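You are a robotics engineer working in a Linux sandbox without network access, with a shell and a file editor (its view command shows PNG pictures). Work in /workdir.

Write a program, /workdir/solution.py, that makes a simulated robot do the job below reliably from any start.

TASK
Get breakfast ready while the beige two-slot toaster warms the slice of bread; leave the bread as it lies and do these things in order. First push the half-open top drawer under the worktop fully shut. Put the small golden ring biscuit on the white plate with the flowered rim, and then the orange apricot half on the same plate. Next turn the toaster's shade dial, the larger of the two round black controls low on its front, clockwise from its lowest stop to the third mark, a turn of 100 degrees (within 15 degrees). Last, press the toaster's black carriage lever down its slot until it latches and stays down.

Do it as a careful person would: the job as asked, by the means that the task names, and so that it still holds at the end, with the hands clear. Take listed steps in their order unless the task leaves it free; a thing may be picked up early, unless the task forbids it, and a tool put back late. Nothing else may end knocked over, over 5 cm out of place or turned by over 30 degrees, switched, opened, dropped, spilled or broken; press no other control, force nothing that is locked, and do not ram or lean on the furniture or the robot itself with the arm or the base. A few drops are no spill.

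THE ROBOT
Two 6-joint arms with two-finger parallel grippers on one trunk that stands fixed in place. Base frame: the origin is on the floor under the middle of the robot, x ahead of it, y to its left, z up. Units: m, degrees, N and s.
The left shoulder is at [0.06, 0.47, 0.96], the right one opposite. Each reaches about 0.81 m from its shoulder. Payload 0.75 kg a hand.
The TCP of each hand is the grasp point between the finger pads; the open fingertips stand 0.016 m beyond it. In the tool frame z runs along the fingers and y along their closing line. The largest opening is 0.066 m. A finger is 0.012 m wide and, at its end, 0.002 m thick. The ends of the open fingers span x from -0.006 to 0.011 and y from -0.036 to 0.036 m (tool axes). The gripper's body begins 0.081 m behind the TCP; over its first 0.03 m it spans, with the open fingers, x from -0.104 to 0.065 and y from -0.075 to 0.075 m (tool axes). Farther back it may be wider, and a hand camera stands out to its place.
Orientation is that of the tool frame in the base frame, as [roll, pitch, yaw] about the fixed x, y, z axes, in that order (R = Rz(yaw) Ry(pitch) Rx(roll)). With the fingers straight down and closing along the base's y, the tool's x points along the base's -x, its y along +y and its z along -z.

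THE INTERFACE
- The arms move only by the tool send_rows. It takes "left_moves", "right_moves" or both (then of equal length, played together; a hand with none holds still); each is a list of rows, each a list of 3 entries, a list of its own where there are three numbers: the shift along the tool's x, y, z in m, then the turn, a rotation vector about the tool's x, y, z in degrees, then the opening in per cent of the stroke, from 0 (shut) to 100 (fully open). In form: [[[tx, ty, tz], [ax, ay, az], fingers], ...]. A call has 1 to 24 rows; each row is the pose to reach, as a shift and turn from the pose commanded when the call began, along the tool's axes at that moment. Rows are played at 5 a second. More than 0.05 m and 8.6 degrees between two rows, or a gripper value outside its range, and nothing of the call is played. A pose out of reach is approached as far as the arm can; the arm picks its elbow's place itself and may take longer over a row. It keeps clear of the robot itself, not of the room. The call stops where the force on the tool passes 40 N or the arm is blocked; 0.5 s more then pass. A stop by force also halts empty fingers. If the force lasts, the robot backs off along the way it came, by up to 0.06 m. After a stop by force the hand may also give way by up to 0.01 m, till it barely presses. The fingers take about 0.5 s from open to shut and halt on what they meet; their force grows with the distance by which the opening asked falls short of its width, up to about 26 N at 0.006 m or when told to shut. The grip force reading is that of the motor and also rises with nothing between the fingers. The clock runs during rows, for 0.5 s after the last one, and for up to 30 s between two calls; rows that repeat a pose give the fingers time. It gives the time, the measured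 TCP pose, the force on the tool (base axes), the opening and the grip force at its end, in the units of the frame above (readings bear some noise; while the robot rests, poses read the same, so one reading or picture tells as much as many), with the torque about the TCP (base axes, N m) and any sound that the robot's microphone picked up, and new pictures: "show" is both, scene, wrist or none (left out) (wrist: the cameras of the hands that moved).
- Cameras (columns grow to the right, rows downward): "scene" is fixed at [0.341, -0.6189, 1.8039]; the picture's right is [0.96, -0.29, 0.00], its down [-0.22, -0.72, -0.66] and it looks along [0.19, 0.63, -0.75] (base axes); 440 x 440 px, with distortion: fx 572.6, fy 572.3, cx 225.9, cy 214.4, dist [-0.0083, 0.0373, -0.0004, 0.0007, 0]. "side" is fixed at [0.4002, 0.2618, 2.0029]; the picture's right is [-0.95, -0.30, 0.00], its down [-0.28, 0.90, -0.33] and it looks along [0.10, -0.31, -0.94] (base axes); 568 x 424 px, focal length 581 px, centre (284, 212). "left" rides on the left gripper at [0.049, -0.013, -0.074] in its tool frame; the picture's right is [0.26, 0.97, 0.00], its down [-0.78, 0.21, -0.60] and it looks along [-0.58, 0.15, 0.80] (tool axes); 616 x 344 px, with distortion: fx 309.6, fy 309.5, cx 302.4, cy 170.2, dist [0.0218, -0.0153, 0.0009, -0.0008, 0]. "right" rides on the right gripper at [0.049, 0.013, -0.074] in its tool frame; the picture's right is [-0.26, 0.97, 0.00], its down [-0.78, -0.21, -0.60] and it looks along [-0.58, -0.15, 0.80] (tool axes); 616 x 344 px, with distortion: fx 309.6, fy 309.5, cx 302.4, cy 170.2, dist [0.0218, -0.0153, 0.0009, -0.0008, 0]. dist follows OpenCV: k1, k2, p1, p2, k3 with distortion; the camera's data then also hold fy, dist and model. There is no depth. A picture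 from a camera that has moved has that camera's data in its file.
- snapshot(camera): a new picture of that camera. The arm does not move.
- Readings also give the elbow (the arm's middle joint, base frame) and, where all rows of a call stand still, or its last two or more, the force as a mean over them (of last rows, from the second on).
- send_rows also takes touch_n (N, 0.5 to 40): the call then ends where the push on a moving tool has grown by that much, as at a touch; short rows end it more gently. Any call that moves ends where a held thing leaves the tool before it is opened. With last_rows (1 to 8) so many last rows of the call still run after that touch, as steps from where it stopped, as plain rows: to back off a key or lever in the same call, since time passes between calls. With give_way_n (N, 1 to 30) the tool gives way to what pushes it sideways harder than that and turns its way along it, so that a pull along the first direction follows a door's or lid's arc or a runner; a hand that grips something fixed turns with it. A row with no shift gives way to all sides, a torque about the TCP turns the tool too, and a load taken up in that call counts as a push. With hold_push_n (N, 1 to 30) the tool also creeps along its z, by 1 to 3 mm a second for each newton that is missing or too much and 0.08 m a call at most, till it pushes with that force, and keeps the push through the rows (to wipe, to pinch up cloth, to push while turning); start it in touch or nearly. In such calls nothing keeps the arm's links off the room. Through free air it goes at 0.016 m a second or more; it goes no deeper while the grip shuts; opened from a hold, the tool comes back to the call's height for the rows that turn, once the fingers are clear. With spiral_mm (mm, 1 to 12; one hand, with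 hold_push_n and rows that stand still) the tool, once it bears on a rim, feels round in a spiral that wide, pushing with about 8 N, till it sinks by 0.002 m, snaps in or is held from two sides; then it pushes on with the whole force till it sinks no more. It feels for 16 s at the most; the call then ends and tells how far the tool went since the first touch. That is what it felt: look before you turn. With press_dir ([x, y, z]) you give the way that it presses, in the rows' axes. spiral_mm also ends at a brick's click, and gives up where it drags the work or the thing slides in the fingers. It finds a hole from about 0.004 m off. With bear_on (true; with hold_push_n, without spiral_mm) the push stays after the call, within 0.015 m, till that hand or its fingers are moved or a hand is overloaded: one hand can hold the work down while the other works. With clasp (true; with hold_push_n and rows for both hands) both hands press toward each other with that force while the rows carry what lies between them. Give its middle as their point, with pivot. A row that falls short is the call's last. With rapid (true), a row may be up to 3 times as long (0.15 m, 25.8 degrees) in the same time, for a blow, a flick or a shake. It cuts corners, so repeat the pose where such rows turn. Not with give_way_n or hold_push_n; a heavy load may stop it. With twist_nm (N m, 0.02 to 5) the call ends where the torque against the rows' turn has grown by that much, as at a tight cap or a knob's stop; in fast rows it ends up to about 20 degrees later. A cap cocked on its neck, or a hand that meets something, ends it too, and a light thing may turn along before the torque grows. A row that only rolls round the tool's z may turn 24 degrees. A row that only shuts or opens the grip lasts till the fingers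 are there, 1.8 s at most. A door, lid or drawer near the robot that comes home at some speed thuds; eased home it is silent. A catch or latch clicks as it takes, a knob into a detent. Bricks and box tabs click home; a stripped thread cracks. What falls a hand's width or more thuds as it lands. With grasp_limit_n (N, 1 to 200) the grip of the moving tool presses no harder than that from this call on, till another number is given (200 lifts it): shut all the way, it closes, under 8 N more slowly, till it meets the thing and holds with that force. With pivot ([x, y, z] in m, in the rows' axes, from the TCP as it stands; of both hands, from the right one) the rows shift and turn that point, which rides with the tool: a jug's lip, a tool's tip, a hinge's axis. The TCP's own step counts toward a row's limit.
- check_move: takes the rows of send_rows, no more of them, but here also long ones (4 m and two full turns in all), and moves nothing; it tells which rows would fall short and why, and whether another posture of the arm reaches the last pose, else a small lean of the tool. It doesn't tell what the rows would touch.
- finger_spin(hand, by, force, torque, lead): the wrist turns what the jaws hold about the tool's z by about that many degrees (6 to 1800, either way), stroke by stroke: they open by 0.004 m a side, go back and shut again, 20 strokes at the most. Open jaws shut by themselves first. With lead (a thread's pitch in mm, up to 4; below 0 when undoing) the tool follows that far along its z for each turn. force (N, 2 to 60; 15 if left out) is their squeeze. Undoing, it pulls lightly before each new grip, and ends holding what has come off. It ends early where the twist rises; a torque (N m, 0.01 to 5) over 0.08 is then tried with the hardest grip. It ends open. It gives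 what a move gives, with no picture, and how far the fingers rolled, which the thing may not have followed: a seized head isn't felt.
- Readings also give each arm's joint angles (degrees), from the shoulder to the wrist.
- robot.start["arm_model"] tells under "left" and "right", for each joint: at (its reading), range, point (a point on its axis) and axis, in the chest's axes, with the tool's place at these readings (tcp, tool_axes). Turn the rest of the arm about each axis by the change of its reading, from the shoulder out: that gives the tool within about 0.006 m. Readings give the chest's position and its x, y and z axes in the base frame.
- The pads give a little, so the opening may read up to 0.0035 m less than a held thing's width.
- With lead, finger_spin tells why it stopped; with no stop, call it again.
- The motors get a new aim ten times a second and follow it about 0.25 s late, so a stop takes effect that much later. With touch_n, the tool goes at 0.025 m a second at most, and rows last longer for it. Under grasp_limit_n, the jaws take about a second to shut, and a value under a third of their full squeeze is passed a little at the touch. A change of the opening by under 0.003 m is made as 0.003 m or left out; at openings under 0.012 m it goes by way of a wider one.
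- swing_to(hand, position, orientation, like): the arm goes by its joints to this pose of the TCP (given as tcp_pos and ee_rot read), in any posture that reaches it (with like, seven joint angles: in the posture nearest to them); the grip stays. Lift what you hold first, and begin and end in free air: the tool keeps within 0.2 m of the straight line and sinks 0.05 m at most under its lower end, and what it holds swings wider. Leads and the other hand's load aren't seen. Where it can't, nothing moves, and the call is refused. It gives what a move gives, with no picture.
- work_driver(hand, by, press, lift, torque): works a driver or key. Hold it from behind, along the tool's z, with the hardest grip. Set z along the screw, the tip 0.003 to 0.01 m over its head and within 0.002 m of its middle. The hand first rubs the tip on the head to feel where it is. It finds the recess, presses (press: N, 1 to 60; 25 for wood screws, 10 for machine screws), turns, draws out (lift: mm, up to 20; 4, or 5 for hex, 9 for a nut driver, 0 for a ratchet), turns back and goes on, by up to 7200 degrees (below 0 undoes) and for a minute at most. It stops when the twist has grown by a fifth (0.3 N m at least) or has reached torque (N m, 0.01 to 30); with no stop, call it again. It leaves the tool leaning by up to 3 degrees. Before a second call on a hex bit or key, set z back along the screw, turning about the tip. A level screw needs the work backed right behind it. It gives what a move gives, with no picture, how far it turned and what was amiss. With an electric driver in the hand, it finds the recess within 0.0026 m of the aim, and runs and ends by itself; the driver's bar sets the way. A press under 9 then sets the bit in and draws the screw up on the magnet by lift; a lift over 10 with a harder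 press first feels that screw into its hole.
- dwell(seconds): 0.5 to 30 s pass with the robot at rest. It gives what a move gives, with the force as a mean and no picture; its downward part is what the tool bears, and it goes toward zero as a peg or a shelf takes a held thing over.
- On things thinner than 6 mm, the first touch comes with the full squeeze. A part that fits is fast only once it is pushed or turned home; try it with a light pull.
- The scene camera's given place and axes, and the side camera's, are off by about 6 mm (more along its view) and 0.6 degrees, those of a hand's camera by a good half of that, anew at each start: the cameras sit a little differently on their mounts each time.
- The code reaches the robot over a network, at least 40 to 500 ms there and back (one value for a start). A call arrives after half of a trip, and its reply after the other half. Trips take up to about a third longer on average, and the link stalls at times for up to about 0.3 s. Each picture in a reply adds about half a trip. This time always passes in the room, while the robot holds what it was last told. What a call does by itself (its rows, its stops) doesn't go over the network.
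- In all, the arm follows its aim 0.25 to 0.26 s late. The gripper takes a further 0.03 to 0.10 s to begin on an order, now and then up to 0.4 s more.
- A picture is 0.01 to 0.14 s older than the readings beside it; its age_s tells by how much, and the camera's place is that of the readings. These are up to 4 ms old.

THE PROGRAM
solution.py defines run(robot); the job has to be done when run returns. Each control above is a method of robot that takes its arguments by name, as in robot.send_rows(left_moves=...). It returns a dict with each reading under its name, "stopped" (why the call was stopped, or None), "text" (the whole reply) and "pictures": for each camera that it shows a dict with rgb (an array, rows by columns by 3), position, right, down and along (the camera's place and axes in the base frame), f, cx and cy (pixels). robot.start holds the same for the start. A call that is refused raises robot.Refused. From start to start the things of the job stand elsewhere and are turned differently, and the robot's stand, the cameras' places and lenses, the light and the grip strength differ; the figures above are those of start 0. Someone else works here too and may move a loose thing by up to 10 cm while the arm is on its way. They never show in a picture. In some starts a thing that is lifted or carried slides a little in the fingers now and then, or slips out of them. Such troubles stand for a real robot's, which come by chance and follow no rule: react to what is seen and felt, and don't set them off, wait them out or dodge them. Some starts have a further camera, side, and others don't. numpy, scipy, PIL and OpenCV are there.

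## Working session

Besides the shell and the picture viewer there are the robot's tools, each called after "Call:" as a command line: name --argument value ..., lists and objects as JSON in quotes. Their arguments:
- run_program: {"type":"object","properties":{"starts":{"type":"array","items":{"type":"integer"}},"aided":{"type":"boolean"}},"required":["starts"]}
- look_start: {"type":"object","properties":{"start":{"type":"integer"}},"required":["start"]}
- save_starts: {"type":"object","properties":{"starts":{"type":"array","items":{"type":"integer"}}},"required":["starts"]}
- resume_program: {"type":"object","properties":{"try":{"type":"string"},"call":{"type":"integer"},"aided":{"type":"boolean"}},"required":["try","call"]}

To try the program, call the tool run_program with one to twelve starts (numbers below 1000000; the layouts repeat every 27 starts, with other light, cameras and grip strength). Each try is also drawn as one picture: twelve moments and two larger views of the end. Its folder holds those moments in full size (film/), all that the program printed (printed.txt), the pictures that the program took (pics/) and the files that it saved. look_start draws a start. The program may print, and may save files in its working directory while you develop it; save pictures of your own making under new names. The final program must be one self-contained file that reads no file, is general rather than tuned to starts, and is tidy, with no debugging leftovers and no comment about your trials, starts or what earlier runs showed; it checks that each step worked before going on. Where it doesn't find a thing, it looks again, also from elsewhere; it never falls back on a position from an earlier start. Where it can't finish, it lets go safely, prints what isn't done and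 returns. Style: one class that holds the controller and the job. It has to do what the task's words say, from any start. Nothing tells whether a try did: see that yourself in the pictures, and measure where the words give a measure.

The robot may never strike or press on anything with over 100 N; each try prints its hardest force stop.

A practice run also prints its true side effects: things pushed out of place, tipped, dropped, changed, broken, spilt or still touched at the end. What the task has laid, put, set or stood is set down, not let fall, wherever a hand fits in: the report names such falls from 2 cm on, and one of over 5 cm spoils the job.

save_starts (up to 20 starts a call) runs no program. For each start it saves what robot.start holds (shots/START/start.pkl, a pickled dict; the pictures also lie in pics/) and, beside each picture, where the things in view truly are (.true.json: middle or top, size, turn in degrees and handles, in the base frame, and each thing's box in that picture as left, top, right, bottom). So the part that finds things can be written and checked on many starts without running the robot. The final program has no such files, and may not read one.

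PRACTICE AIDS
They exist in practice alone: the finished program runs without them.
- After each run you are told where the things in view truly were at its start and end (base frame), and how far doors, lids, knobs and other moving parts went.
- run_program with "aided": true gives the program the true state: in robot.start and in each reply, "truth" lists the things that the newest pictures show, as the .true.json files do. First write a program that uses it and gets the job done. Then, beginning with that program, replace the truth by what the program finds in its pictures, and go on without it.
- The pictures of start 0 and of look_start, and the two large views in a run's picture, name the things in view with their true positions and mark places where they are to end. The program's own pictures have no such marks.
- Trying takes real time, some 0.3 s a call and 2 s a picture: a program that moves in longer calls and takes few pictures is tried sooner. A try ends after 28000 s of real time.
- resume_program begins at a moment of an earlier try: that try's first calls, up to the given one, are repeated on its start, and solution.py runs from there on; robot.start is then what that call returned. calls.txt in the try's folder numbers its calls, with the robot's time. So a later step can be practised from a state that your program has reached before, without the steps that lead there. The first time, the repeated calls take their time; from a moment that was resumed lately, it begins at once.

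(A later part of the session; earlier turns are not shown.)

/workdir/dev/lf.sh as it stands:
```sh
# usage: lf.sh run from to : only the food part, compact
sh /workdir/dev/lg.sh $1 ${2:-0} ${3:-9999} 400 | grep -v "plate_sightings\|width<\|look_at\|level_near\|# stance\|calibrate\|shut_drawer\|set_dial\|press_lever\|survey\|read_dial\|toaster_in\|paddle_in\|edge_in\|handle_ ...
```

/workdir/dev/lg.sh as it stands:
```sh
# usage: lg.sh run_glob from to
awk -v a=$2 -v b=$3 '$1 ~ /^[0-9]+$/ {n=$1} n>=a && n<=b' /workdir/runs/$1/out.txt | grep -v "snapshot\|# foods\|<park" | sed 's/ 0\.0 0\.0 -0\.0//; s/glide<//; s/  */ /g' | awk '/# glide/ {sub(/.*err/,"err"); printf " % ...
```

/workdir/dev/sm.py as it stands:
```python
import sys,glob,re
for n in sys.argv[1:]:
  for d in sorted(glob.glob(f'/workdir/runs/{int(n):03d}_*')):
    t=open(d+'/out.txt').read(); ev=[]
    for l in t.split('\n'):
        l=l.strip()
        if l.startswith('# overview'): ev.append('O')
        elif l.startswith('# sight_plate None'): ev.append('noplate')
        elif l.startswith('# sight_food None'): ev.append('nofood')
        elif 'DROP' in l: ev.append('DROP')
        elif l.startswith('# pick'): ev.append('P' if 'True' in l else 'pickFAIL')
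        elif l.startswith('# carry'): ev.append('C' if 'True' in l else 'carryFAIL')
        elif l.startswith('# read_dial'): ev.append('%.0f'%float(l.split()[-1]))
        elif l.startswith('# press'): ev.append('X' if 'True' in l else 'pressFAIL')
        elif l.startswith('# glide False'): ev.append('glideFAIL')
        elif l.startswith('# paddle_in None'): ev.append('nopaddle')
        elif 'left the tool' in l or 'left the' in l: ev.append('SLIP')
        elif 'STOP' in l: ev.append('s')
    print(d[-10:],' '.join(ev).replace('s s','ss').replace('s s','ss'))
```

Call:
run_program --starts '[46,47,48,51,52,53,54,55,56,57]'

```text
start 46: the program ran to its end; ended at 484 s after 411 calls; force stops 0; side effects: none; picture: runs/026_start46/film.png
truly, at the start (base frame, m): top right sink run drawer middle [0.732, -0.206, 0.778], slid to 0.09 (shut 0.0, open 0.475); ring biscuit middle [0.679, 0.254, 0.915], turned 19.0 degrees; floral plate middle [0.66, 0.1, 0.92], turned 90.0 degrees; apricot half middle [0.656, -0.095, 0.918], turned 66.0 degrees; toaster browning dial middle [0.692, -0.15, 0.948], turned to 0.0 degrees (shut 0.0, open 250.0); toaster lever middle [0.801, -0.12, 1.036], slid to -0.0 (shut 0.0, open 0.076); tongs middle [0.635, 0.506, 0.925], turned 90.0 degrees
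truly, at the end (base frame, m): top right sink run drawer middle [0.822, -0.206, 0.778], slid to 0.0 (shut 0.0, open 0.475); ring biscuit middle [0.636, 0.129, 0.92], turned 1.0 degrees; floral plate middle [0.66, 0.1, 0.92], turned 90.0 degrees; apricot half middle [0.641, 0.041, 0.927], turned 56.0 degrees; toaster browning dial middle [0.692, -0.15, 0.948], turned to 99.9 degrees (shut 0.0, open 250.0); toaster lever middle [0.801, -0.12, 0.961], slid to 0.0754 (shut 0.0, open 0.076); tongs middle [0.635, 0.506, 0.925], turned 90.0 degrees
truly, parts that move: top right sink run drawer slides from 0 (shut) to 475 (open) mm: 90 at the start, 0 to 90 on the way, 0 at the end; toaster browning dial turns from 0 (shut) to 250 (open) degrees: 0 at the start, 0 to 99.9 on the way, 99.9 at the end; toaster lever slides from 0 (shut) to 76 (open) mm: -0 at the start, -0 to 76 on the way, 75.4 at the end; right hot plate heat dial turns from 210 (shut) to 0 (open) degrees: 210 at the start, 210 to 210 on the way, 210 at the end; waffle iron switch slides from 0 (shut) to 14 (open) mm: -0 at the start, -0 to -0 on the way, -0 at the end; toaster cancel button slides from 0 (shut) to 2 (open) mm: -0 at the start, -0 to -0 on the way, -0 at the end; waffle iron lid turns from 0 (shut) to 102 (open) degrees: -0 at the start, -0 to -0 on the way, -0 at the end; blender speed dial turns from 0 (shut) to 120 (open) degrees: 0 at the start, 0 to 0 on the way, 0 at the end
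Breakfast is ready.

start 47: the program ran to its end; ended at 351 s after 285 calls; force stops 0; side effects: none; picture: runs/026_start47/film.png
truly, at the start (base frame, m): top right sink run drawer middle [0.732, -0.206, 0.778], slid to 0.09 (shut 0.0, open 0.475); ring biscuit middle [0.684, 0.327, 0.915], turned -80.0 degrees; floral plate middle [0.655, 0.118, 0.92], turned 0.0 degrees; apricot half middle [0.596, -0.088, 0.918], turned 48.0 degrees; toaster browning dial middle [0.692, -0.15, 0.948], turned to 0.0 degrees (shut 0.0, open 250.0); toaster lever middle [0.801, -0.12, 1.036], slid to -0.0 (shut 0.0, open 0.076); tongs middle [0.635, 0.506, 0.925], turned 90.0 degrees
truly, at the end (base frame, m): top right sink run drawer middle [0.822, -0.206, 0.778], slid to 0.0 (shut 0.0, open 0.475); ring biscuit middle [0.64, 0.145, 0.92], turned -96.0 degrees; floral plate middle [0.655, 0.118, 0.92], turned 1.0 degrees; apricot half middle [0.639, 0.094, 0.923], turned 62.0 degrees; toaster browning dial middle [0.692, -0.15, 0.948], turned to 100.1 degrees (shut 0.0, open 250.0); toaster lever middle [0.801, -0.12, 0.961], slid to 0.0754 (shut 0.0, open 0.076); tongs middle [0.635, 0.506, 0.925], turned 90.0 degrees
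truly, parts that move: top right sink run drawer slides from 0 (shut) to 475 (open) mm: 90 at the start, 0 to 90 on the way, 0 at the end; toaster browning dial turns from 0 (shut) to 250 (open) degrees: 0 at the start, 0 to 100.2 on the way, 100.1 at the end; toaster lever slides from 0 (shut) to 76 (open) mm: -0 at the start, -0 to 76 on the way, 75.4 at the end; right hot plate heat dial turns from 210 (shut) to 0 (open) degrees: 210 at the start, 210 to 210 on the way, 210 at the end; waffle iron switch slides from 0 (shut) to 14 (open) mm: -0 at the start, -0 to -0 on the way, -0 at the end; toaster cancel button slides from 0 (shut) to 2 (open) mm: -0 at the start, -0 to -0 on the way, -0 at the end; waffle iron lid turns from 0 (shut) to 102 (open) degrees: -0 at the start, -0 to -0 on the way, -0 at the end; blender speed dial turns from 0 (shut) to 120 (open) degrees: 0 at the start, 0 to 0 on the way, 0 at the end
Breakfast is ready.

start 48: the program ran to its end; ended at 754 s after 772 calls; force stops 0; side effects: none; picture: runs/026_start48/film.png
truly, at the start (base frame, m): top right sink run drawer middle [0.732, -0.206, 0.778], slid to 0.09 (shut 0.0, open 0.475); ring biscuit middle [0.623, 0.312, 0.915], turned -64.0 degrees; floral plate middle [0.66, 0.1, 0.92], turned 90.0 degrees; apricot half middle [0.607, -0.139, 0.918], turned 178.0 degrees; toaster browning dial middle [0.692, -0.15, 0.948], turned to 0.0 degrees (shut 0.0, open 250.0); toaster lever middle [0.801, -0.12, 1.036], slid to -0.0 (shut 0.0, open 0.076); tongs middle [0.635, 0.506, 0.925], turned 90.0 degrees
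truly, at the end (base frame, m): top right sink run drawer middle [0.822, -0.206, 0.778], slid to 0.0 (shut 0.0, open 0.475); ring biscuit middle [0.637, 0.122, 0.92], turned -78.0 degrees; floral plate middle [0.66, 0.1, 0.92], turned 90.0 degrees; apricot half middle [0.633, -0.013, 0.918], turned 154.0 degrees; toaster browning dial middle [0.692, -0.15, 0.948], turned to 0.0 degrees (shut 0.0, open 250.0); toaster lever middle [0.801, -0.12, 1.036], slid to -0.0 (shut 0.0, open 0.076); tongs middle [0.635, 0.506, 0.925], turned 90.0 degrees
truly, parts that move: top right sink run drawer slides from 0 (shut) to 475 (open) mm: 90 at the start, 0 to 90 on the way, 0 at the end; toaster browning dial turns from 0 (shut) to 250 (open) degrees: 0 at the start, 0 to 0 on the way, 0 at the end; toaster lever slides from 0 (shut) to 76 (open) mm: -0 at the start, -0 to -0 on the way, -0 at the end; right hot plate heat dial turns from 210 (shut) to 0 (open) degrees: 210 at the start, 210 to 210 on the way, 210 at the end; waffle iron switch slides from 0 (shut) to 14 (open) mm: -0 at the start, -0 to -0 on the way, -0 at the end; waffle iron lid turns from 0 (shut) to 102 (open) degrees: -0 at the start, -0 to -0 on the way, -0 at the end; toaster cancel button slides from 0 (shut) to 2 (open) mm: -0 at the start, -0 to -0 on the way, -0 at the end; blender speed dial turns from 0 (shut) to 120 (open) degrees: 0 at the start, 0 to 0 on the way, 0 at the end
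Stopped: the apricot half did not get onto the plate. Not done: the apricot onto the plate, setting the dial, pressing the lever.

start 51: the program ran to its end; ended at 538 s after 466 calls; force stops 0; side effects: none; picture: runs/026_start51/film.png
truly, at the start (base frame, m): top right sink run drawer middle [0.732, -0.206, 0.778], slid to 0.09 (shut 0.0, open 0.475); ring biscuit middle [0.714, 0.304, 0.915], turned -28.0 degrees; floral plate middle [0.66, 0.1, 0.92], turned 90.0 degrees; apricot half middle [0.622, -0.143, 0.918], turned 17.0 degrees; toaster browning dial middle [0.692, -0.15, 0.948], turned to 0.0 degrees (shut 0.0, open 250.0); toaster lever middle [0.801, -0.12, 1.036], slid to -0.0 (shut 0.0, open 0.076); tongs middle [0.635, 0.506, 0.925], turned 90.0 degrees
truly, at the end (base frame, m): top right sink run drawer middle [0.822, -0.206, 0.778], slid to 0.0 (shut 0.0, open 0.475); ring biscuit middle [0.68, 0.222, 0.93], turned -32.0 degrees; floral plate middle [0.655, 0.122, 0.92], turned 78.0 degrees; apricot half middle [0.622, -0.143, 0.918], turned 17.0 degrees; toaster browning dial middle [0.692, -0.15, 0.948], turned to 0.0 degrees (shut 0.0, open 250.0); toaster lever middle [0.801, -0.12, 1.036], slid to -0.0 (shut 0.0, open 0.076); tongs middle [0.635, 0.506, 0.925], turned 90.0 degrees
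truly, parts that move: top right sink run drawer slides from 0 (shut) to 475 (open) mm: 90 at the start, 0 to 90 on the way, 0 at the end; toaster browning dial turns from 0 (shut) to 250 (open) degrees: 0 at the start, 0 to 0 on the way, 0 at the end; toaster lever slides from 0 (shut) to 76 (open) mm: -0 at the start, -0 to -0 on the way, -0 at the end; right hot plate heat dial turns from 210 (shut) to 0 (open) degrees: 210 at the start, 210 to 210 on the way, 210 at the end; waffle iron switch slides from 0 (shut) to 14 (open) mm: -0 at the start, -0 to -0 on the way, -0 at the end; toaster cancel button slides from 0 (shut) to 2 (open) mm: -0 at the start, -0 to -0 on the way, -0 at the end; waffle iron lid turns from 0 (shut) to 102 (open) degrees: -0 at the start, -0 to -0 on the way, -0 at the end; blender speed dial turns from 0 (shut) to 120 (open) degrees: 0 at the start, 0 to 0 on the way, 0 at the end
Stopped: the ring biscuit did not get onto the plate. Not done: the biscuit onto the plate, the apricot onto the plate, setting the dial, pressing the lever.

start 52: the program ran to its end; ended at 461 s after 397 calls; force stops 0; side effects: none; picture: runs/026_start52/film.png
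truly, at the start (base frame, m): top right sink run drawer middle [0.732, -0.206, 0.778], slid to 0.09 (shut 0.0, open 0.475); ring biscuit middle [0.638, 0.257, 0.915], turned 63.0 degrees; floral plate middle [0.66, 0.1, 0.92], turned 90.0 degrees; apricot half middle [0.596, -0.129, 0.918], turned 129.0 degrees; toaster browning dial middle [0.692, -0.15, 0.948], turned to 0.0 degrees (shut 0.0, open 250.0); toaster lever middle [0.801, -0.12, 1.036], slid to -0.0 (shut 0.0, open 0.076); tongs middle [0.635, 0.506, 0.925], turned 90.0 degrees
truly, at the end (base frame, m): top right sink run drawer middle [0.822, -0.206, 0.778], slid to 0.0 (shut 0.0, open 0.475); ring biscuit middle [0.647, 0.13, 0.92], turned 61.0 degrees; floral plate middle [0.66, 0.1, 0.92], turned 90.0 degrees; apricot half middle [0.651, 0.075, 0.923], turned 109.0 degrees; toaster browning dial middle [0.692, -0.15, 0.948], turned to 100.1 degrees (shut 0.0, open 250.0); toaster lever middle [0.801, -0.12, 0.961], slid to 0.0754 (shut 0.0, open 0.076); tongs middle [0.635, 0.506, 0.925], turned 90.0 degrees
truly, parts that move: top right sink run drawer slides from 0 (shut) to 475 (open) mm: 90 at the start, 0 to 90 on the way, 0 at the end; toaster browning dial turns from 0 (shut) to 250 (open) degrees: 0 at the start, 0 to 100.3 on the way, 100.1 at the end; toaster lever slides from 0 (shut) to 76 (open) mm: -0 at the start, -0 to 76 on the way, 75.4 at the end; right hot plate heat dial turns from 210 (shut) to 0 (open) degrees: 210 at the start, 210 to 210 on the way, 210 at the end; waffle iron switch slides from 0 (shut) to 14 (open) mm: -0 at the start, -0 to -0 on the way, -0 at the end; toaster cancel button slides from 0 (shut) to 2 (open) mm: -0 at the start, -0 to -0 on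 the way, -0 at the end; waffle iron lid turns from 0 (shut) to 102 (open) degrees: -0 at the start, -0 to -0 on the way, -0 at the end; blender speed dial turns from 0 (shut) to 120 (open) degrees: 0 at the start, 0 to 0 on the way, 0 at the end
Breakfast is ready.

start 53: the program ran to its end; ended at 552 s after 427 calls; force stops 8, the hardest at 40 N; side effects: toaster was pushed out of place; toast plate was pushed out of place; picture: runs/026_start53/film.png
truly, at the start (base frame, m): top right sink run drawer middle [0.732, -0.206, 0.778], slid to 0.09 (shut 0.0, open 0.475); ring biscuit middle [0.688, 0.286, 0.915], turned 120.0 degrees; floral plate middle [0.66, 0.1, 0.92], turned 90.0 degrees; apricot half middle [0.638, -0.149, 0.918], turned -71.0 degrees; toaster browning dial middle [0.692, -0.15, 0.948], turned to 0.0 degrees (shut 0.0, open 250.0); toaster lever middle [0.801, -0.12, 1.036], slid to -0.0 (shut 0.0, open 0.076); tongs middle [0.635, 0.506, 0.925], turned 90.0 degrees
truly, at the end (base frame, m): top right sink run drawer middle [0.822, -0.206, 0.778], slid to 0.0006 (shut 0.0, open 0.475); ring biscuit middle [0.598, -0.146, 0.92], turned -61.0 degrees; floral plate middle [0.612, -0.172, 0.92], turned 115.0 degrees; apricot half middle [0.587, -0.202, 0.923], turned -63.0 degrees; toaster browning dial middle [0.738, -0.261, 0.948], turned to 100.0 degrees (shut 0.0, open 250.0); toaster lever middle [0.825, -0.189, 0.961], slid to 0.0754 (shut 0.0, open 0.076); tongs middle [0.635, 0.506, 0.925], turned 90.0 degrees
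truly, parts that move: top right sink run drawer slides from 0 (shut) to 475 (open) mm: 90 at the start, 0.6 to 90 on the way, 0.6 at the end; toaster browning dial turns from 0 (shut) to 250 (open) degrees: 0 at the start, 0 to 100 on the way, 100 at the end; toaster lever slides from 0 (shut) to 76 (open) mm: -0 at the start, -0 to 76 on the way, 75.4 at the end; right hot plate heat dial turns from 210 (shut) to 0 (open) degrees: 210 at the start, 210 to 210 on the way, 210 at the end; waffle iron switch slides from 0 (shut) to 14 (open) mm: -0 at the start, -0 to -0 on the way, -0 at the end; waffle iron lid turns from 0 (shut) to 102 (open) degrees: -0 at the start, -0 to -0 on the way, -0 at the end; toaster cancel button slides from 0 (shut) to 2 (open) mm: -0 at the start, -0 to -0 on the way, -0 at the end; blender speed dial turns from 0 (shut) to 120 (open) degrees: 0 at the start, 0 to 0 on the way, 0 at the end
Breakfast is ready.

start 54: the program ran to its end; ended at 575 s after 572 calls; force stops 0; side effects: none; picture: runs/026_start54/film.png
truly, at the start (base frame, m): top right sink run drawer middle [0.732, -0.206, 0.778], slid to 0.09 (shut 0.0, open 0.475); ring biscuit middle [0.696, 0.261, 0.915], turned -159.0 degrees; floral plate middle [0.66, 0.1, 0.92], turned 90.0 degrees; apricot half middle [0.609, -0.094, 0.918], turned 25.0 degrees; toaster browning dial middle [0.692, -0.15, 0.948], turned to 0.0 degrees (shut 0.0, open 250.0); toaster lever middle [0.801, -0.12, 1.036], slid to -0.0 (shut 0.0, open 0.076); tongs middle [0.635, 0.506, 0.925], turned 90.0 degrees
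truly, at the end (base frame, m): top right sink run drawer middle [0.822, -0.206, 0.778], slid to 0.0001 (shut 0.0, open 0.475); ring biscuit middle [0.678, 0.177, 0.93], turned 178.0 degrees; floral plate middle [0.66, 0.1, 0.92], turned 90.0 degrees; apricot half middle [0.651, -0.008, 0.918], turned -34.0 degrees; toaster browning dial middle [0.692, -0.15, 0.948], turned to 0.0 degrees (shut 0.0, open 250.0); toaster lever middle [0.801, -0.12, 1.036], slid to -0.0 (shut 0.0, open 0.076); tongs middle [0.635, 0.506, 0.925], turned 90.0 degrees
truly, parts that move: top right sink run drawer slides from 0 (shut) to 475 (open) mm: 90 at the start, 0.1 to 90 on the way, 0.1 at the end; toaster browning dial turns from 0 (shut) to 250 (open) degrees: 0 at the start, 0 to 0 on the way, 0 at the end; toaster lever slides from 0 (shut) to 76 (open) mm: -0 at the start, -0 to -0 on the way, -0 at the end; right hot plate heat dial turns from 210 (shut) to 0 (open) degrees: 210 at the start, 210 to 210 on the way, 210 at the end; waffle iron switch slides from 0 (shut) to 14 (open) mm: -0 at the start, -0 to -0 on the way, -0 at the end; toaster cancel button slides from 0 (shut) to 2 (open) mm: -0 at the start, -0 to -0 on the way, -0 at the end; waffle iron lid turns from 0 (shut) to 102 (open) degrees: -0 at the start, -0 to -0 on the way, -0 at the end; blender speed dial turns from 0 (shut) to 120 (open) degrees: 0 at the start, 0 to 0 on the way, 0 at the end
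Stopped: the apricot half did not get onto the plate. Not done: the apricot onto the plate, setting the dial, pressing the lever.

start 55: the program ran to its end; ended at 448 s after 352 calls; force stops 0; side effects: none; picture: runs/026_start55/film.png
truly, at the start (base frame, m): top right sink run drawer middle [0.732, -0.256, 0.778], slid to 0.09 (shut 0.0, open 0.475); ring biscuit middle [0.599, 0.232, 0.915], turned -132.0 degrees; floral plate middle [0.66, 0.05, 0.92], turned 90.0 degrees; apricot half middle [0.608, -0.163, 0.918], turned 50.0 degrees; toaster browning dial middle [0.692, -0.2, 0.948], turned to 0.0 degrees (shut 0.0, open 250.0); toaster lever middle [0.801, -0.17, 1.036], slid to -0.0 (shut 0.0, open 0.076); tongs middle [0.635, 0.456, 0.925], turned 90.0 degrees
truly, at the end (base frame, m): top right sink run drawer middle [0.822, -0.256, 0.778], slid to 0.0 (shut 0.0, open 0.475); ring biscuit middle [0.647, 0.075, 0.92], turned -124.0 degrees; floral plate middle [0.66, 0.05, 0.92], turned 90.0 degrees; apricot half middle [0.649, 0.011, 0.923], turned 65.0 degrees; toaster browning dial middle [0.692, -0.2, 0.948], turned to 99.9 degrees (shut 0.0, open 250.0); toaster lever middle [0.801, -0.17, 0.961], slid to 0.0754 (shut 0.0, open 0.076); tongs middle [0.635, 0.456, 0.925], turned 90.0 degrees
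truly, parts that move: top right sink run drawer slides from 0 (shut) to 475 (open) mm: 90 at the start, 0 to 90 on the way, 0 at the end; toaster browning dial turns from 0 (shut) to 250 (open) degrees: 0 at the start, 0 to 99.9 on the way, 99.9 at the end; toaster lever slides from 0 (shut) to 76 (open) mm: -0 at the start, -0 to 76 on the way, 75.4 at the end; right hot plate heat dial turns from 210 (shut) to 0 (open) degrees: 210 at the start, 210 to 210 on the way, 210 at the end; waffle iron switch slides from 0 (shut) to 14 (open) mm: -0 at the start, -0 to -0 on the way, -0 at the end; waffle iron lid turns from 0 (shut) to 102 (open) degrees: -0 at the start, -0 to -0 on the way, -0 at the end; toaster cancel button slides from 0 (shut) to 2 (open) mm: -0 at the start, -0 to -0 on the way, -0 at the end; blender speed dial turns from 0 (shut) to 120 (open) degrees: 0 at the start, 0 to 0 on the way, 0 at the end
Breakfast is ready.

start 56: the program ran to its end; ended at 638 s after 474 calls; force stops 10, the hardest at 40 N; side effects: toast plate was pushed out of place; picture: runs/026_start56/film.png
truly, at the start (base frame, m): top right sink run drawer middle [0.732, -0.206, 0.778], slid to 0.09 (shut 0.0, open 0.475); ring biscuit middle [0.722, 0.274, 0.915], turned 103.0 degrees; floral plate middle [0.66, 0.1, 0.92], turned 90.0 degrees; apricot half middle [0.627, -0.11, 0.918], turned -158.0 degrees; toaster browning dial middle [0.692, -0.15, 0.948], turned to 0.0 degrees (shut 0.0, open 250.0); toaster lever middle [0.801, -0.12, 1.036], slid to -0.0 (shut 0.0, open 0.076); tongs middle [0.635, 0.506, 0.925], turned 90.0 degrees
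truly, at the end (base frame, m): top right sink run drawer middle [0.822, -0.206, 0.778], slid to 0.0001 (shut 0.0, open 0.475); ring biscuit middle [0.726, 0.273, 0.915], turned 125.0 degrees; floral plate middle [0.647, 0.178, 0.92], turned 51.0 degrees; apricot half middle [0.627, -0.11, 0.918], turned -158.0 degrees; toaster browning dial middle [0.692, -0.15, 0.948], turned to 0.0 degrees (shut 0.0, open 250.0); toaster lever middle [0.801, -0.12, 1.036], slid to -0.0 (shut 0.0, open 0.076); tongs middle [0.635, 0.506, 0.925], turned 90.0 degrees
truly, parts that move: top right sink run drawer slides from 0 (shut) to 475 (open) mm: 90 at the start, 0.1 to 90 on the way, 0.1 at the end; toaster browning dial turns from 0 (shut) to 250 (open) degrees: 0 at the start, 0 to 0 on the way, 0 at the end; toaster lever slides from 0 (shut) to 76 (open) mm: -0 at the start, -0 to -0 on the way, -0 at the end; right hot plate heat dial turns from 210 (shut) to 0 (open) degrees: 210 at the start, 210 to 210 on the way, 210 at the end; waffle iron switch slides from 0 (shut) to 14 (open) mm: -0 at the start, -0 to -0 on the way, 0 at the end; toaster cancel button slides from 0 (shut) to 2 (open) mm: -0 at the start, -0 to -0 on the way, -0 at the end; waffle iron lid turns from 0 (shut) to 102 (open) degrees: -0 at the start, -0 to -0 on the way, -0 at the end; blender speed dial turns from 0 (shut) to 120 (open) degrees: 0 at the start, 0 to 0 on the way, 0 at the end
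Stopped: the ring biscuit did not get onto the plate. Not done: the biscuit onto the plate, the apricot onto the plate, setting the dial, pressing the lever.

start 57: the program ran to its end; ended at 488 s after 425 calls; force stops 0; side effects: none; picture: runs/026_start57/film.png
truly, at the start (base frame, m): top right sink run drawer middle [0.732, -0.206, 0.778], slid to 0.09 (shut 0.0, open 0.475); ring biscuit middle [0.717, 0.297, 0.915], turned -34.0 degrees; floral plate middle [0.66, 0.1, 0.92], turned 90.0 degrees; apricot half middle [0.655, -0.129, 0.918], turned 43.0 degrees; toaster browning dial middle [0.692, -0.15, 0.948], turned to 0.0 degrees (shut 0.0, open 250.0); toaster lever middle [0.801, -0.12, 1.036], slid to -0.0 (shut 0.0, open 0.076); tongs middle [0.635, 0.506, 0.925], turned 90.0 degrees
truly, at the end (base frame, m): top right sink run drawer middle [0.822, -0.206, 0.778], slid to 0.0001 (shut 0.0, open 0.475); ring biscuit middle [0.67, 0.173, 0.928], turned -52.0 degrees; floral plate middle [0.66, 0.1, 0.92], turned 90.0 degrees; apricot half middle [0.653, 0.071, 0.923], turned 22.0 degrees; toaster browning dial middle [0.692, -0.15, 0.948], turned to 99.9 degrees (shut 0.0, open 250.0); toaster lever middle [0.801, -0.12, 0.961], slid to 0.0754 (shut 0.0, open 0.076); tongs middle [0.635, 0.506, 0.925], turned 90.0 degrees
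truly, parts that move: top right sink run drawer slides from 0 (shut) to 475 (open) mm: 90 at the start, 0.1 to 90 on the way, 0.1 at the end; toaster browning dial turns from 0 (shut) to 250 (open) degrees: 0 at the start, 0 to 99.9 on the way, 99.9 at the end; toaster lever slides from 0 (shut) to 76 (open) mm: -0 at the start, -0 to 76 on the way, 75.4 at the end; right hot plate heat dial turns from 210 (shut) to 0 (open) degrees: 210 at the start, 210 to 210 on the way, 210 at the end; waffle iron switch slides from 0 (shut) to 14 (open) mm: -0 at the start, -0 to -0 on the way, -0 at the end; waffle iron lid turns from 0 (shut) to 102 (open) degrees: -0 at the start, -0 to -0 on the way, -0 at the end; toaster cancel button slides from 0 (shut) to 2 (open) mm: -0 at the start, -0 to -0 on the way, -0 at the end; blender speed dial turns from 0 (shut) to 120 (open) degrees: 0 at the start, 0 to 0 on the way, 0 at the end
Breakfast is ready.
```

```bash
cd /workdir/dev; python3 sm.py 26; sh lf.sh 026_start53 0 9999 170 | head -150
```

```text
26_start46 pressFAIL O P C O O P C O P DROP O P C O P DROP O 2 22 50 65 101 pressFAIL
26_start47 pressFAIL O P C O O P C O 1 33 68 101 pressFAIL
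26_start48 pressFAIL O P C O O P C O P DROP O P C O P DROP O nofood O nofood O nofood O nofood O nofood O nofood O nofood O nofood
26_start51 pressFAIL O P DROP O pickFAIL O O O pickFAIL O O pickFAIL O O O O pickFAIL O pickFAIL
26_start52 pressFAIL O P C O O P C O P DROP O P C O P C O 1 32 68 102 pressFAIL
26_start53 pressFAIL O P DROP O P s C s C C C sss C DROP O P sss C O O P C O 1 33 68 100 pressFAIL
26_start54 pressFAIL O P DROP O O P DROP O O O O O O O O O O O
26_start55 pressFAIL O P DROP O P C O O P C O -3 35 68 99 pressFAIL
26_start56 pressFAIL O P ssss DROP ss O pickFAIL O pickFAIL O pickFAIL O O pickFAIL O pickFAIL O pickFAIL O s pickFAIL O O s pickFAIL s O s pickFAIL
26_start57 pressFAIL O P DROP O O P C O P DROP O P C O P C O 0 34 68 101 pressFAIL

 # overview {kind=ring biscuit place=[0.6762 0.2818 0.917 ] on_rim=[0.6692 0.2698 0.931 ]}
 # sight_plate [0.6582 0.1 0.931 ]
 # sight_food {place=[0.6896 0.2845 0.908 ] level=0.908}
 # plate_stance {place=[0.6407 0.1286 0.9326] gap=0.0106 h-30 t35}
109 l pick [644.6 298.1 961.3] t35.0 F [4. 0. 7.] w 0.066 0.0 err [-0.2 0.6 0.8]
112 l pick [687.6 285.1 937.4] t34.9 F [-17. 5. 0.] w 0.066 0.0 err [-0.3 -0.3 -0.1]
113 l pick [688.3 284.1 926. ] t35.2 F [ 5. -2. 12.] w 0.066 0.2 err [ 0.6 -0.8 3.7]
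114 l steady<fingers<pick [689.1 283.9 926.1] t35.5 F [ 6. -2. -0.] w 0.066 0.1
115 l fingers<pick [688.7 284.3 927.4] t35.4 F [ 0. 0. -0.] w 0.0423 5.9
 # pick True
117 l carry2 [688.1 283.9 956. ] t35.0 F [ 0. -1. -10.] w 0.0423 5.5 err [-0.5 -0.3 -3.9]
118 l carry2 [667.2 213.5 959.7] t35.1 F [-26. 11. -4.] w 0.0423 5.0 err [ 0.1 -0.7 0.1]
 # DROP 0.45
119 l steady<fingers<carry2 [667.3 212.9 960.4] t35.2 F [ 5. -3. -1.] w 0.0423 5.3
120 l fingers<carry2 [667.2 212.6 960.4] t35.2 F [-6. 3. -2.] w 0.0543 0.1
121 l steady<fingers<carry2 [667. 212.1 960.4] t35.2 F [ 5. -3. -0.] w 0.0543 0.0
122 l fingers<carry2 [667.7 212.4 962. ] t35.5 F [ 7. -3. -0.] w 0.0 17.4
123 l steady<fingers<put [667.6 212.2 962. ] t35.5 F [ 5. -3. -1.] w 0.0 17.2
124 l fingers<put [667. 212.1 961.6] t35.3 F [-8. 4. -3.] w 0.0564 0.1
125 l shift<put [ 662.6 215.5 1001. ] t34.9 F [ 1. -1. -9.] w 0.0564 0.1 err [ 0.7 0.2 -3. ] err [0.9 0.5 2.8]
 # overview {kind=ring biscuit place=[0.6802 0.2263 0.917 ] on_rim=[0.6768 0.2243 0.931 ]}
 # sight_plate [0.6562 0.096 0.931 ]
 # sight_food {place=[0.6677 0.2148 0.9202] level=0.9105}
 # plate_stance {place=[0.6387 0.1246 0.9326] gap=0.0106 h-31 t35}
145 l pick [645.6 256.2 972.4] t35.1 F [-28. 4. -5.] w 0.066 0.0 err [-0.5 0.4 0. ]
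148 l steady<fingers<pick [646.6 257.2 973.2] t35.2 F [-2. 1. -3.] w 0.066 0.1
149 l fingers<pick [646.6 257.2 973.2] t35.2 F [-3. -0. -3.] w 0.0561 0.0
150 l pick [669.3 218.8 949.3] t35.0 F [-31. 9. -4.] w 0.0561 0.2 err [ 0.7 1. -0.7]
151 l pick [668.7 217.4 930.9] t34.8 F [25. -6. -1.] w 0.0561 0.1 err [-0.1 0.2 -3.9]
152 l steady<fingers<pick [669.1 217.3 931.1] t34.9 F [-5. 1. -3.] w 0.0561 0.1
153 l fingers<pick [669.4 218.1 931.8] t34.7 F [ 4. -0. 0.] w 0.0444 3.2
155 l shift<pick [669. 228.8 930. ] t34.2 F [38. -9. 2.] w 0.0444 2.6 err [-1.8 0. -6. ]
 # pick True
156 l carry<carry2 [669.8 229. 936.8] t33.1 F [-21. 4. -4.] w 0.0444 3.0 err [ 0.9 0.2 -18.1]
158 l carry<carry2 [649.1 150.1 929.2] t32.6 F [ 17. -10. 4.] w 0.0435 2.8 STOP in row 9 (left hand): F 40 N
159 l steady<carry<carry2 [649.2 149.7 929.9] t32.7 F [10. -4. 0.] w 0.0435 2.9
160 l carry<carry2 [647.9 149.1 937.2] t32.9 F [-26. 25. -7.] w 0.0432 2.4 err [ 9.1 25. -17.8]
 # carry True
 # plate_stance {place=[0.6405 0.0589 0.9323] gap=0.0095 h-35 t41}
164 l carry<carry2 [645.1 145. 952.9] t32.5 F [-22. 12. -8.] w 0.0432 3.1 err [-2.8 -4.9 -1.1]
166 l carry<carry2 [656.9 127.4 954.4] t36.4 F [ 20. -12. 2.] w 0.0432 4.5 STOP in row 5 (left hand): F 40 N
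167 l steady<carry<carry2 [658. 128.1 956.4] t36.6 F [-15. 8. -8.] w 0.0432 5.0
168 l carry<carry2 [649. 74. 960.9] t41.0 F [-25. 23. 0.] w 0.0429 4.6 err [ 8. 14.4 5.6]
 # carry True
 # plate_stance {place=[ 0.6276 -0.0176 0.9306] gap=0.004 h-41 t55}
172 l carry<carry2 [643.6 65.8 951.7] t40.9 F [ 32. -19. 2.] w 0.0432 4.5 err [-0.8 -0.3 -3.3]
174 l carry<carry2 [628. -20.1 957.4] t56.2 F [ 4. -1. 5.] w 0.0417 3.2 err [ 0.1 -2.8 4.4]
 # carry True
 # plate_stance {place=[ 0.5911 -0.0888 0.9293] gap=-0.0033 h-46 t63}
 # relay_stance {place=[0.6038 0.079 0.9276] gap=0.0006 h-36 t35}
178 l carry<carry2 [626.8 -20.5 948.2] t56.1 F [ 7. -4. 6.] w 0.0414 3.1 err [-0.5 0.4 -4.6]
180 l carry<carry2 [589.2 -90.7 950.2] t63.3 F [-6. 8. 3.] w 0.0405 3.2 err [-1.7 -1.7 -0.7]
 # carry True
 # plate_stance {gap=-1}
 # relay_stance {place=[0.6036 0.0183 0.9273] gap=0.0074 h-40 t41}
184 l carry<carry2 [588. -91.6 948.4] t62.9 F [-24. 26. -2.] w 0.0405 3.5 err [-1.2 -0.5 -3.2]
186 l carry<carry2 [585.8 -75.4 941.7] t58.2 F [-16. 17. 1.] w 0.0405 4.0 STOP in row 3 (left hand): F 40 N
187 l steady<carry<carry2 [586.3 -75.5 944.1] t58.3 F [-18. 19. -5.] w 0.0405 3.5
188 l carry<carry2 [587.9 -62.1 944.7] t55.8 F [-14. 16. 1.] w 0.0405 3.8 STOP in row 3 (left hand): F 40 N
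189 l steady<carry<carry2 [586.4 -64.4 943.8] t55.8 F [-4. 5. -3.] w 0.0405 3.2
190 l carry<carry2 [591.9 -46.8 947.2] t53.1 F [-6. 8. 2.] w 0.0405 3.8 STOP in row 3 (left hand): F 40 N
191 l steady<carry<carry2 [591.1 -48.2 947. ] t53.2 F [-14. 13. -6.] w 0.0399 4.0
192 l carry<carry2 [602.1 15.7 951.7] t40.9 F [ 6. -6. -8.] w 0.0399 3.4 err [-1.1 -2.3 -2.5]
 # carry True
 # plate_stance {gap=-1}
 # relay_stance {place=[0.6037 0.0233 0.9274] gap=0.0055 h-39 t39}
196 l carry2 [603.3 16.8 935.6] t41.3 F [ 27. -22. 1.] w 0.0399 3.3 err [0.1 0.2 2.5]
197 l carry2 [601.8 16.5 935.9] t40.7 F [-27. 22. -4.] w 0.0399 3.8 err [-1.1 -1.7 2.2]
 # DROP 0.2396
198 l steady<fingers<carry2 [602.6 16.3 939. ] t40.9 F [-16. 15. -6.] w 0.0399 3.8
199 l fingers<carry2 [602.8 16.1 940. ] t41.1 F [ 15. -13. 4.] w 0.0567 0.1
200 l steady<fingers<carry2 [603.3 15.7 943.1] t41.3 F [-15. 14. -6.] w 0.0567 0.0
201 l fingers<carry2 [603. 14.3 942.4] t41.7 F [ 20. -18. 5.] w 0.0 0.0
202 l steady<fingers<put [602.8 14.5 941.4] t41.5 F [-9. 8. -5.] w 0.0 0.0
203 l fingers<put [603.4 14. 944.2] t41.8 F [ 12. -10. 4.] w 0.0588 0.1
204 l shift<put [598.4 17.6 982.6] t41.4 F [ 0. 1. -8.] w 0.0588 0.0 err [ 0.1 -0.2 -3.6] err [-0.6 -2. 1.3]
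 # overview {kind=ring biscuit place=[0.5751 0.0289 0.917 ] on_rim=[0.5693 0.0199 0.931 ]}
 # sight_plate [ 0.6152 -0.158 0.931 ]
 # sight_food {place=[0.5872 0.0312 0.91 ] level=0.91}
 # plate_stance {place=[ 0.6082 -0.1274 0.9326] gap=0.011 h32 t35}
223 r pick [552. -2.6 955.1] t44.3 F [16. 13. -2.] w 0.066 0.2 err [-0.6 -1.1 -6.9]
226 r pick [584.8 29.5 934.1] t44.6 F [-28. -26. -5.] w 0.066 0.0 err [-0.6 -0.2 -4.7]
227 r pick [586.2 30. 928. ] t45.6 F [17. 15. 14.] w 0.066 0.1 err [0.6 0.7 4.3]
228 r steady<fingers<pick [585.8 31. 931.1] t45.8 F [-21. -20. -5.] w 0.066 0.1
229 r fingers<pick [585.8 31. 931.6] t45.8 F [-3. -3. -2.] w 0.0426 8.1
 # pick True
231 r carry<carry2 [587.3 30.4 963.1] t46.0 F [-17. -15. -2.] w 0.0429 4.6 err [ 0.7 -0.5 -2. ]
233 r carry<carry2 [587.5 18.2 955.4] t44.5 F [-28. -24. -5.] w 0.0429 4.3 STOP in row 3 (right hand): F 40 N
234 r steady<carry<carry2 [588. 18.3 957.8] t44.6 F [-10. -9. -3.] w 0.0429 4.6
235 r carry<carry2 [589. 7.4 955.3] t43.7 F [-27. -24. -6.] w 0.0429 4.1 STOP in row 3 (right hand): F 40 N
236 r steady<carry<carry2 [589.6 8.2 953.4] t43.7 F [22. 20. 4.] w 0.0429 3.8
237 r carry<carry2 [590.1 -2.9 955.3] t43.0 F [-27. -23. -4.] w 0.0429 4.3 STOP in row 3 (right hand): F 40 N
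238 r steady<carry<carry2 [590.8 -3.3 955.7] t42.9 F [-13. -12. -7.] w 0.0429 5.0
239 r carry<carry2 [ 608.1 -127.3 962.4] t34.6 F [18. 12. -2.] w 0.0399 3.9 err [-0. -0.3 -3.1]
 # carry True
244 r put [ 609.2 -128.4 940.7] t34.7 F [5. 1. 7.] w 0.0399 3.9 err [ 1.1 -0.7 -0.5]
246 r steady<fingers<put [ 609.3 -128.9 938.5] t34.6 F [-14. -8. -7.] w 0.0399 3.5
247 r fingers<put [ 609.3 -128.2 939.3] t34.8 F [-6. -4. -4.] w 0.057 0.1
248 r shift<put [ 605. -132.1 981.5] t34.5 F [ -3. -1. -10.] w 0.057 0.0 err [ 0.1 -0.2 -1.6] err [1. 0. 2.2]
 # overview {kind=ring biscuit place=[ 0.5932 -0.1297 0.917 ] on_rim=[ 0.5873 -0.1368 0.931 ]}
 # overview {kind=apricot half place=[ 0.6223 -0.2627 0.917 ] on_rim=[ 0.616 -0.2683 0.931 ]}
 # sight_plate [ 0.6152 -0.159 0.931 ]
 # sight_food {place=[ 0.6313 -0.265 0.9115] level=0.9115}
 # plate_stance {place=[ 0.5801 -0.1883 0.9326] gap=0.0096 h38 t35}
274 r pick [ 622.5 -312.1 963.8] t36.6 F [-29. -1. -5.] w 0.066 0.1 err [-0.4 -1. -0.1]
277 r steady<fingers<pick [ 622.8 -312.7 964.4] t36.3 F [-12. -1. -5.] w 0.066 0.0
278 r fingers<pick [ 623.5 -312.7 965. ] t36.3 F [16. 0. 2.] w 0.0564 0.0
279 r pick [ 634.5 -268.8 942.5] t37.1 F [-30. -7. -0.] w 0.0564 0.6 err [ 2. -2.2 1.3]
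280 r pick [ 633.4 -267.2 928.1] t37.5 F [23. -0. 15.] w 0.0564 0.0 err [0.8 0. 2. ]
281 r steady<fingers<pick [ 633.4 -267.2 928.1] t37.5 F [ 5. -1. 1.] w 0.0567 0.8
282 r fingers<pick [ 633.7 -267.8 929.8] t37.2 F [-2. 0. -0.] w 0.0372 2.6
284 r shift<pick [ 637.2 -289.1 933.7] t37.1 F [-16. 1. -7.] w 0.0372 2.5 err [-0.1 0.5 0.1]
 # pick True
285 r carry<carry2 [ 636.9 -290.8 960.9] t36.9 F [ -5. 0. -10.] w 0.0372 2.5 err [-0. -1. -2.3]
287 r carry<carry2 [ 580.2 -187.6 963.7] t35.1 F [22. 10. 0.] w 0.0372 2.6 err [0.1 0.3 0.1]
 # carry True
292 r put [ 578.9 -186.3 938.2] t34.8 F [4. 2. 8.] w 0.0372 2.2 err [-0.8 1.6 0.3]
294 r steady<fingers<put [ 579.5 -187.4 938.1] t34.8 F [ 3. 2. -1.] w 0.0372 2.2
295 r fingers<put [ 579.5 -187.4 938.1] t34.8 F [ 3. 2. -1.] w 0.0513 0.0
296 r shift<put [ 574.1 -190.8 981.5] t34.7 F [ -0. -1. -10.] w 0.0513 0.2 err [-0.3 -0.2 0.3] err [-0.1 0.5 3.9]
 # overview {kind=apricot half place=[ 0.5743 -0.1785 0.917 ] on_rim=[ 0.5685 -0.1851 0.931 ]}
```

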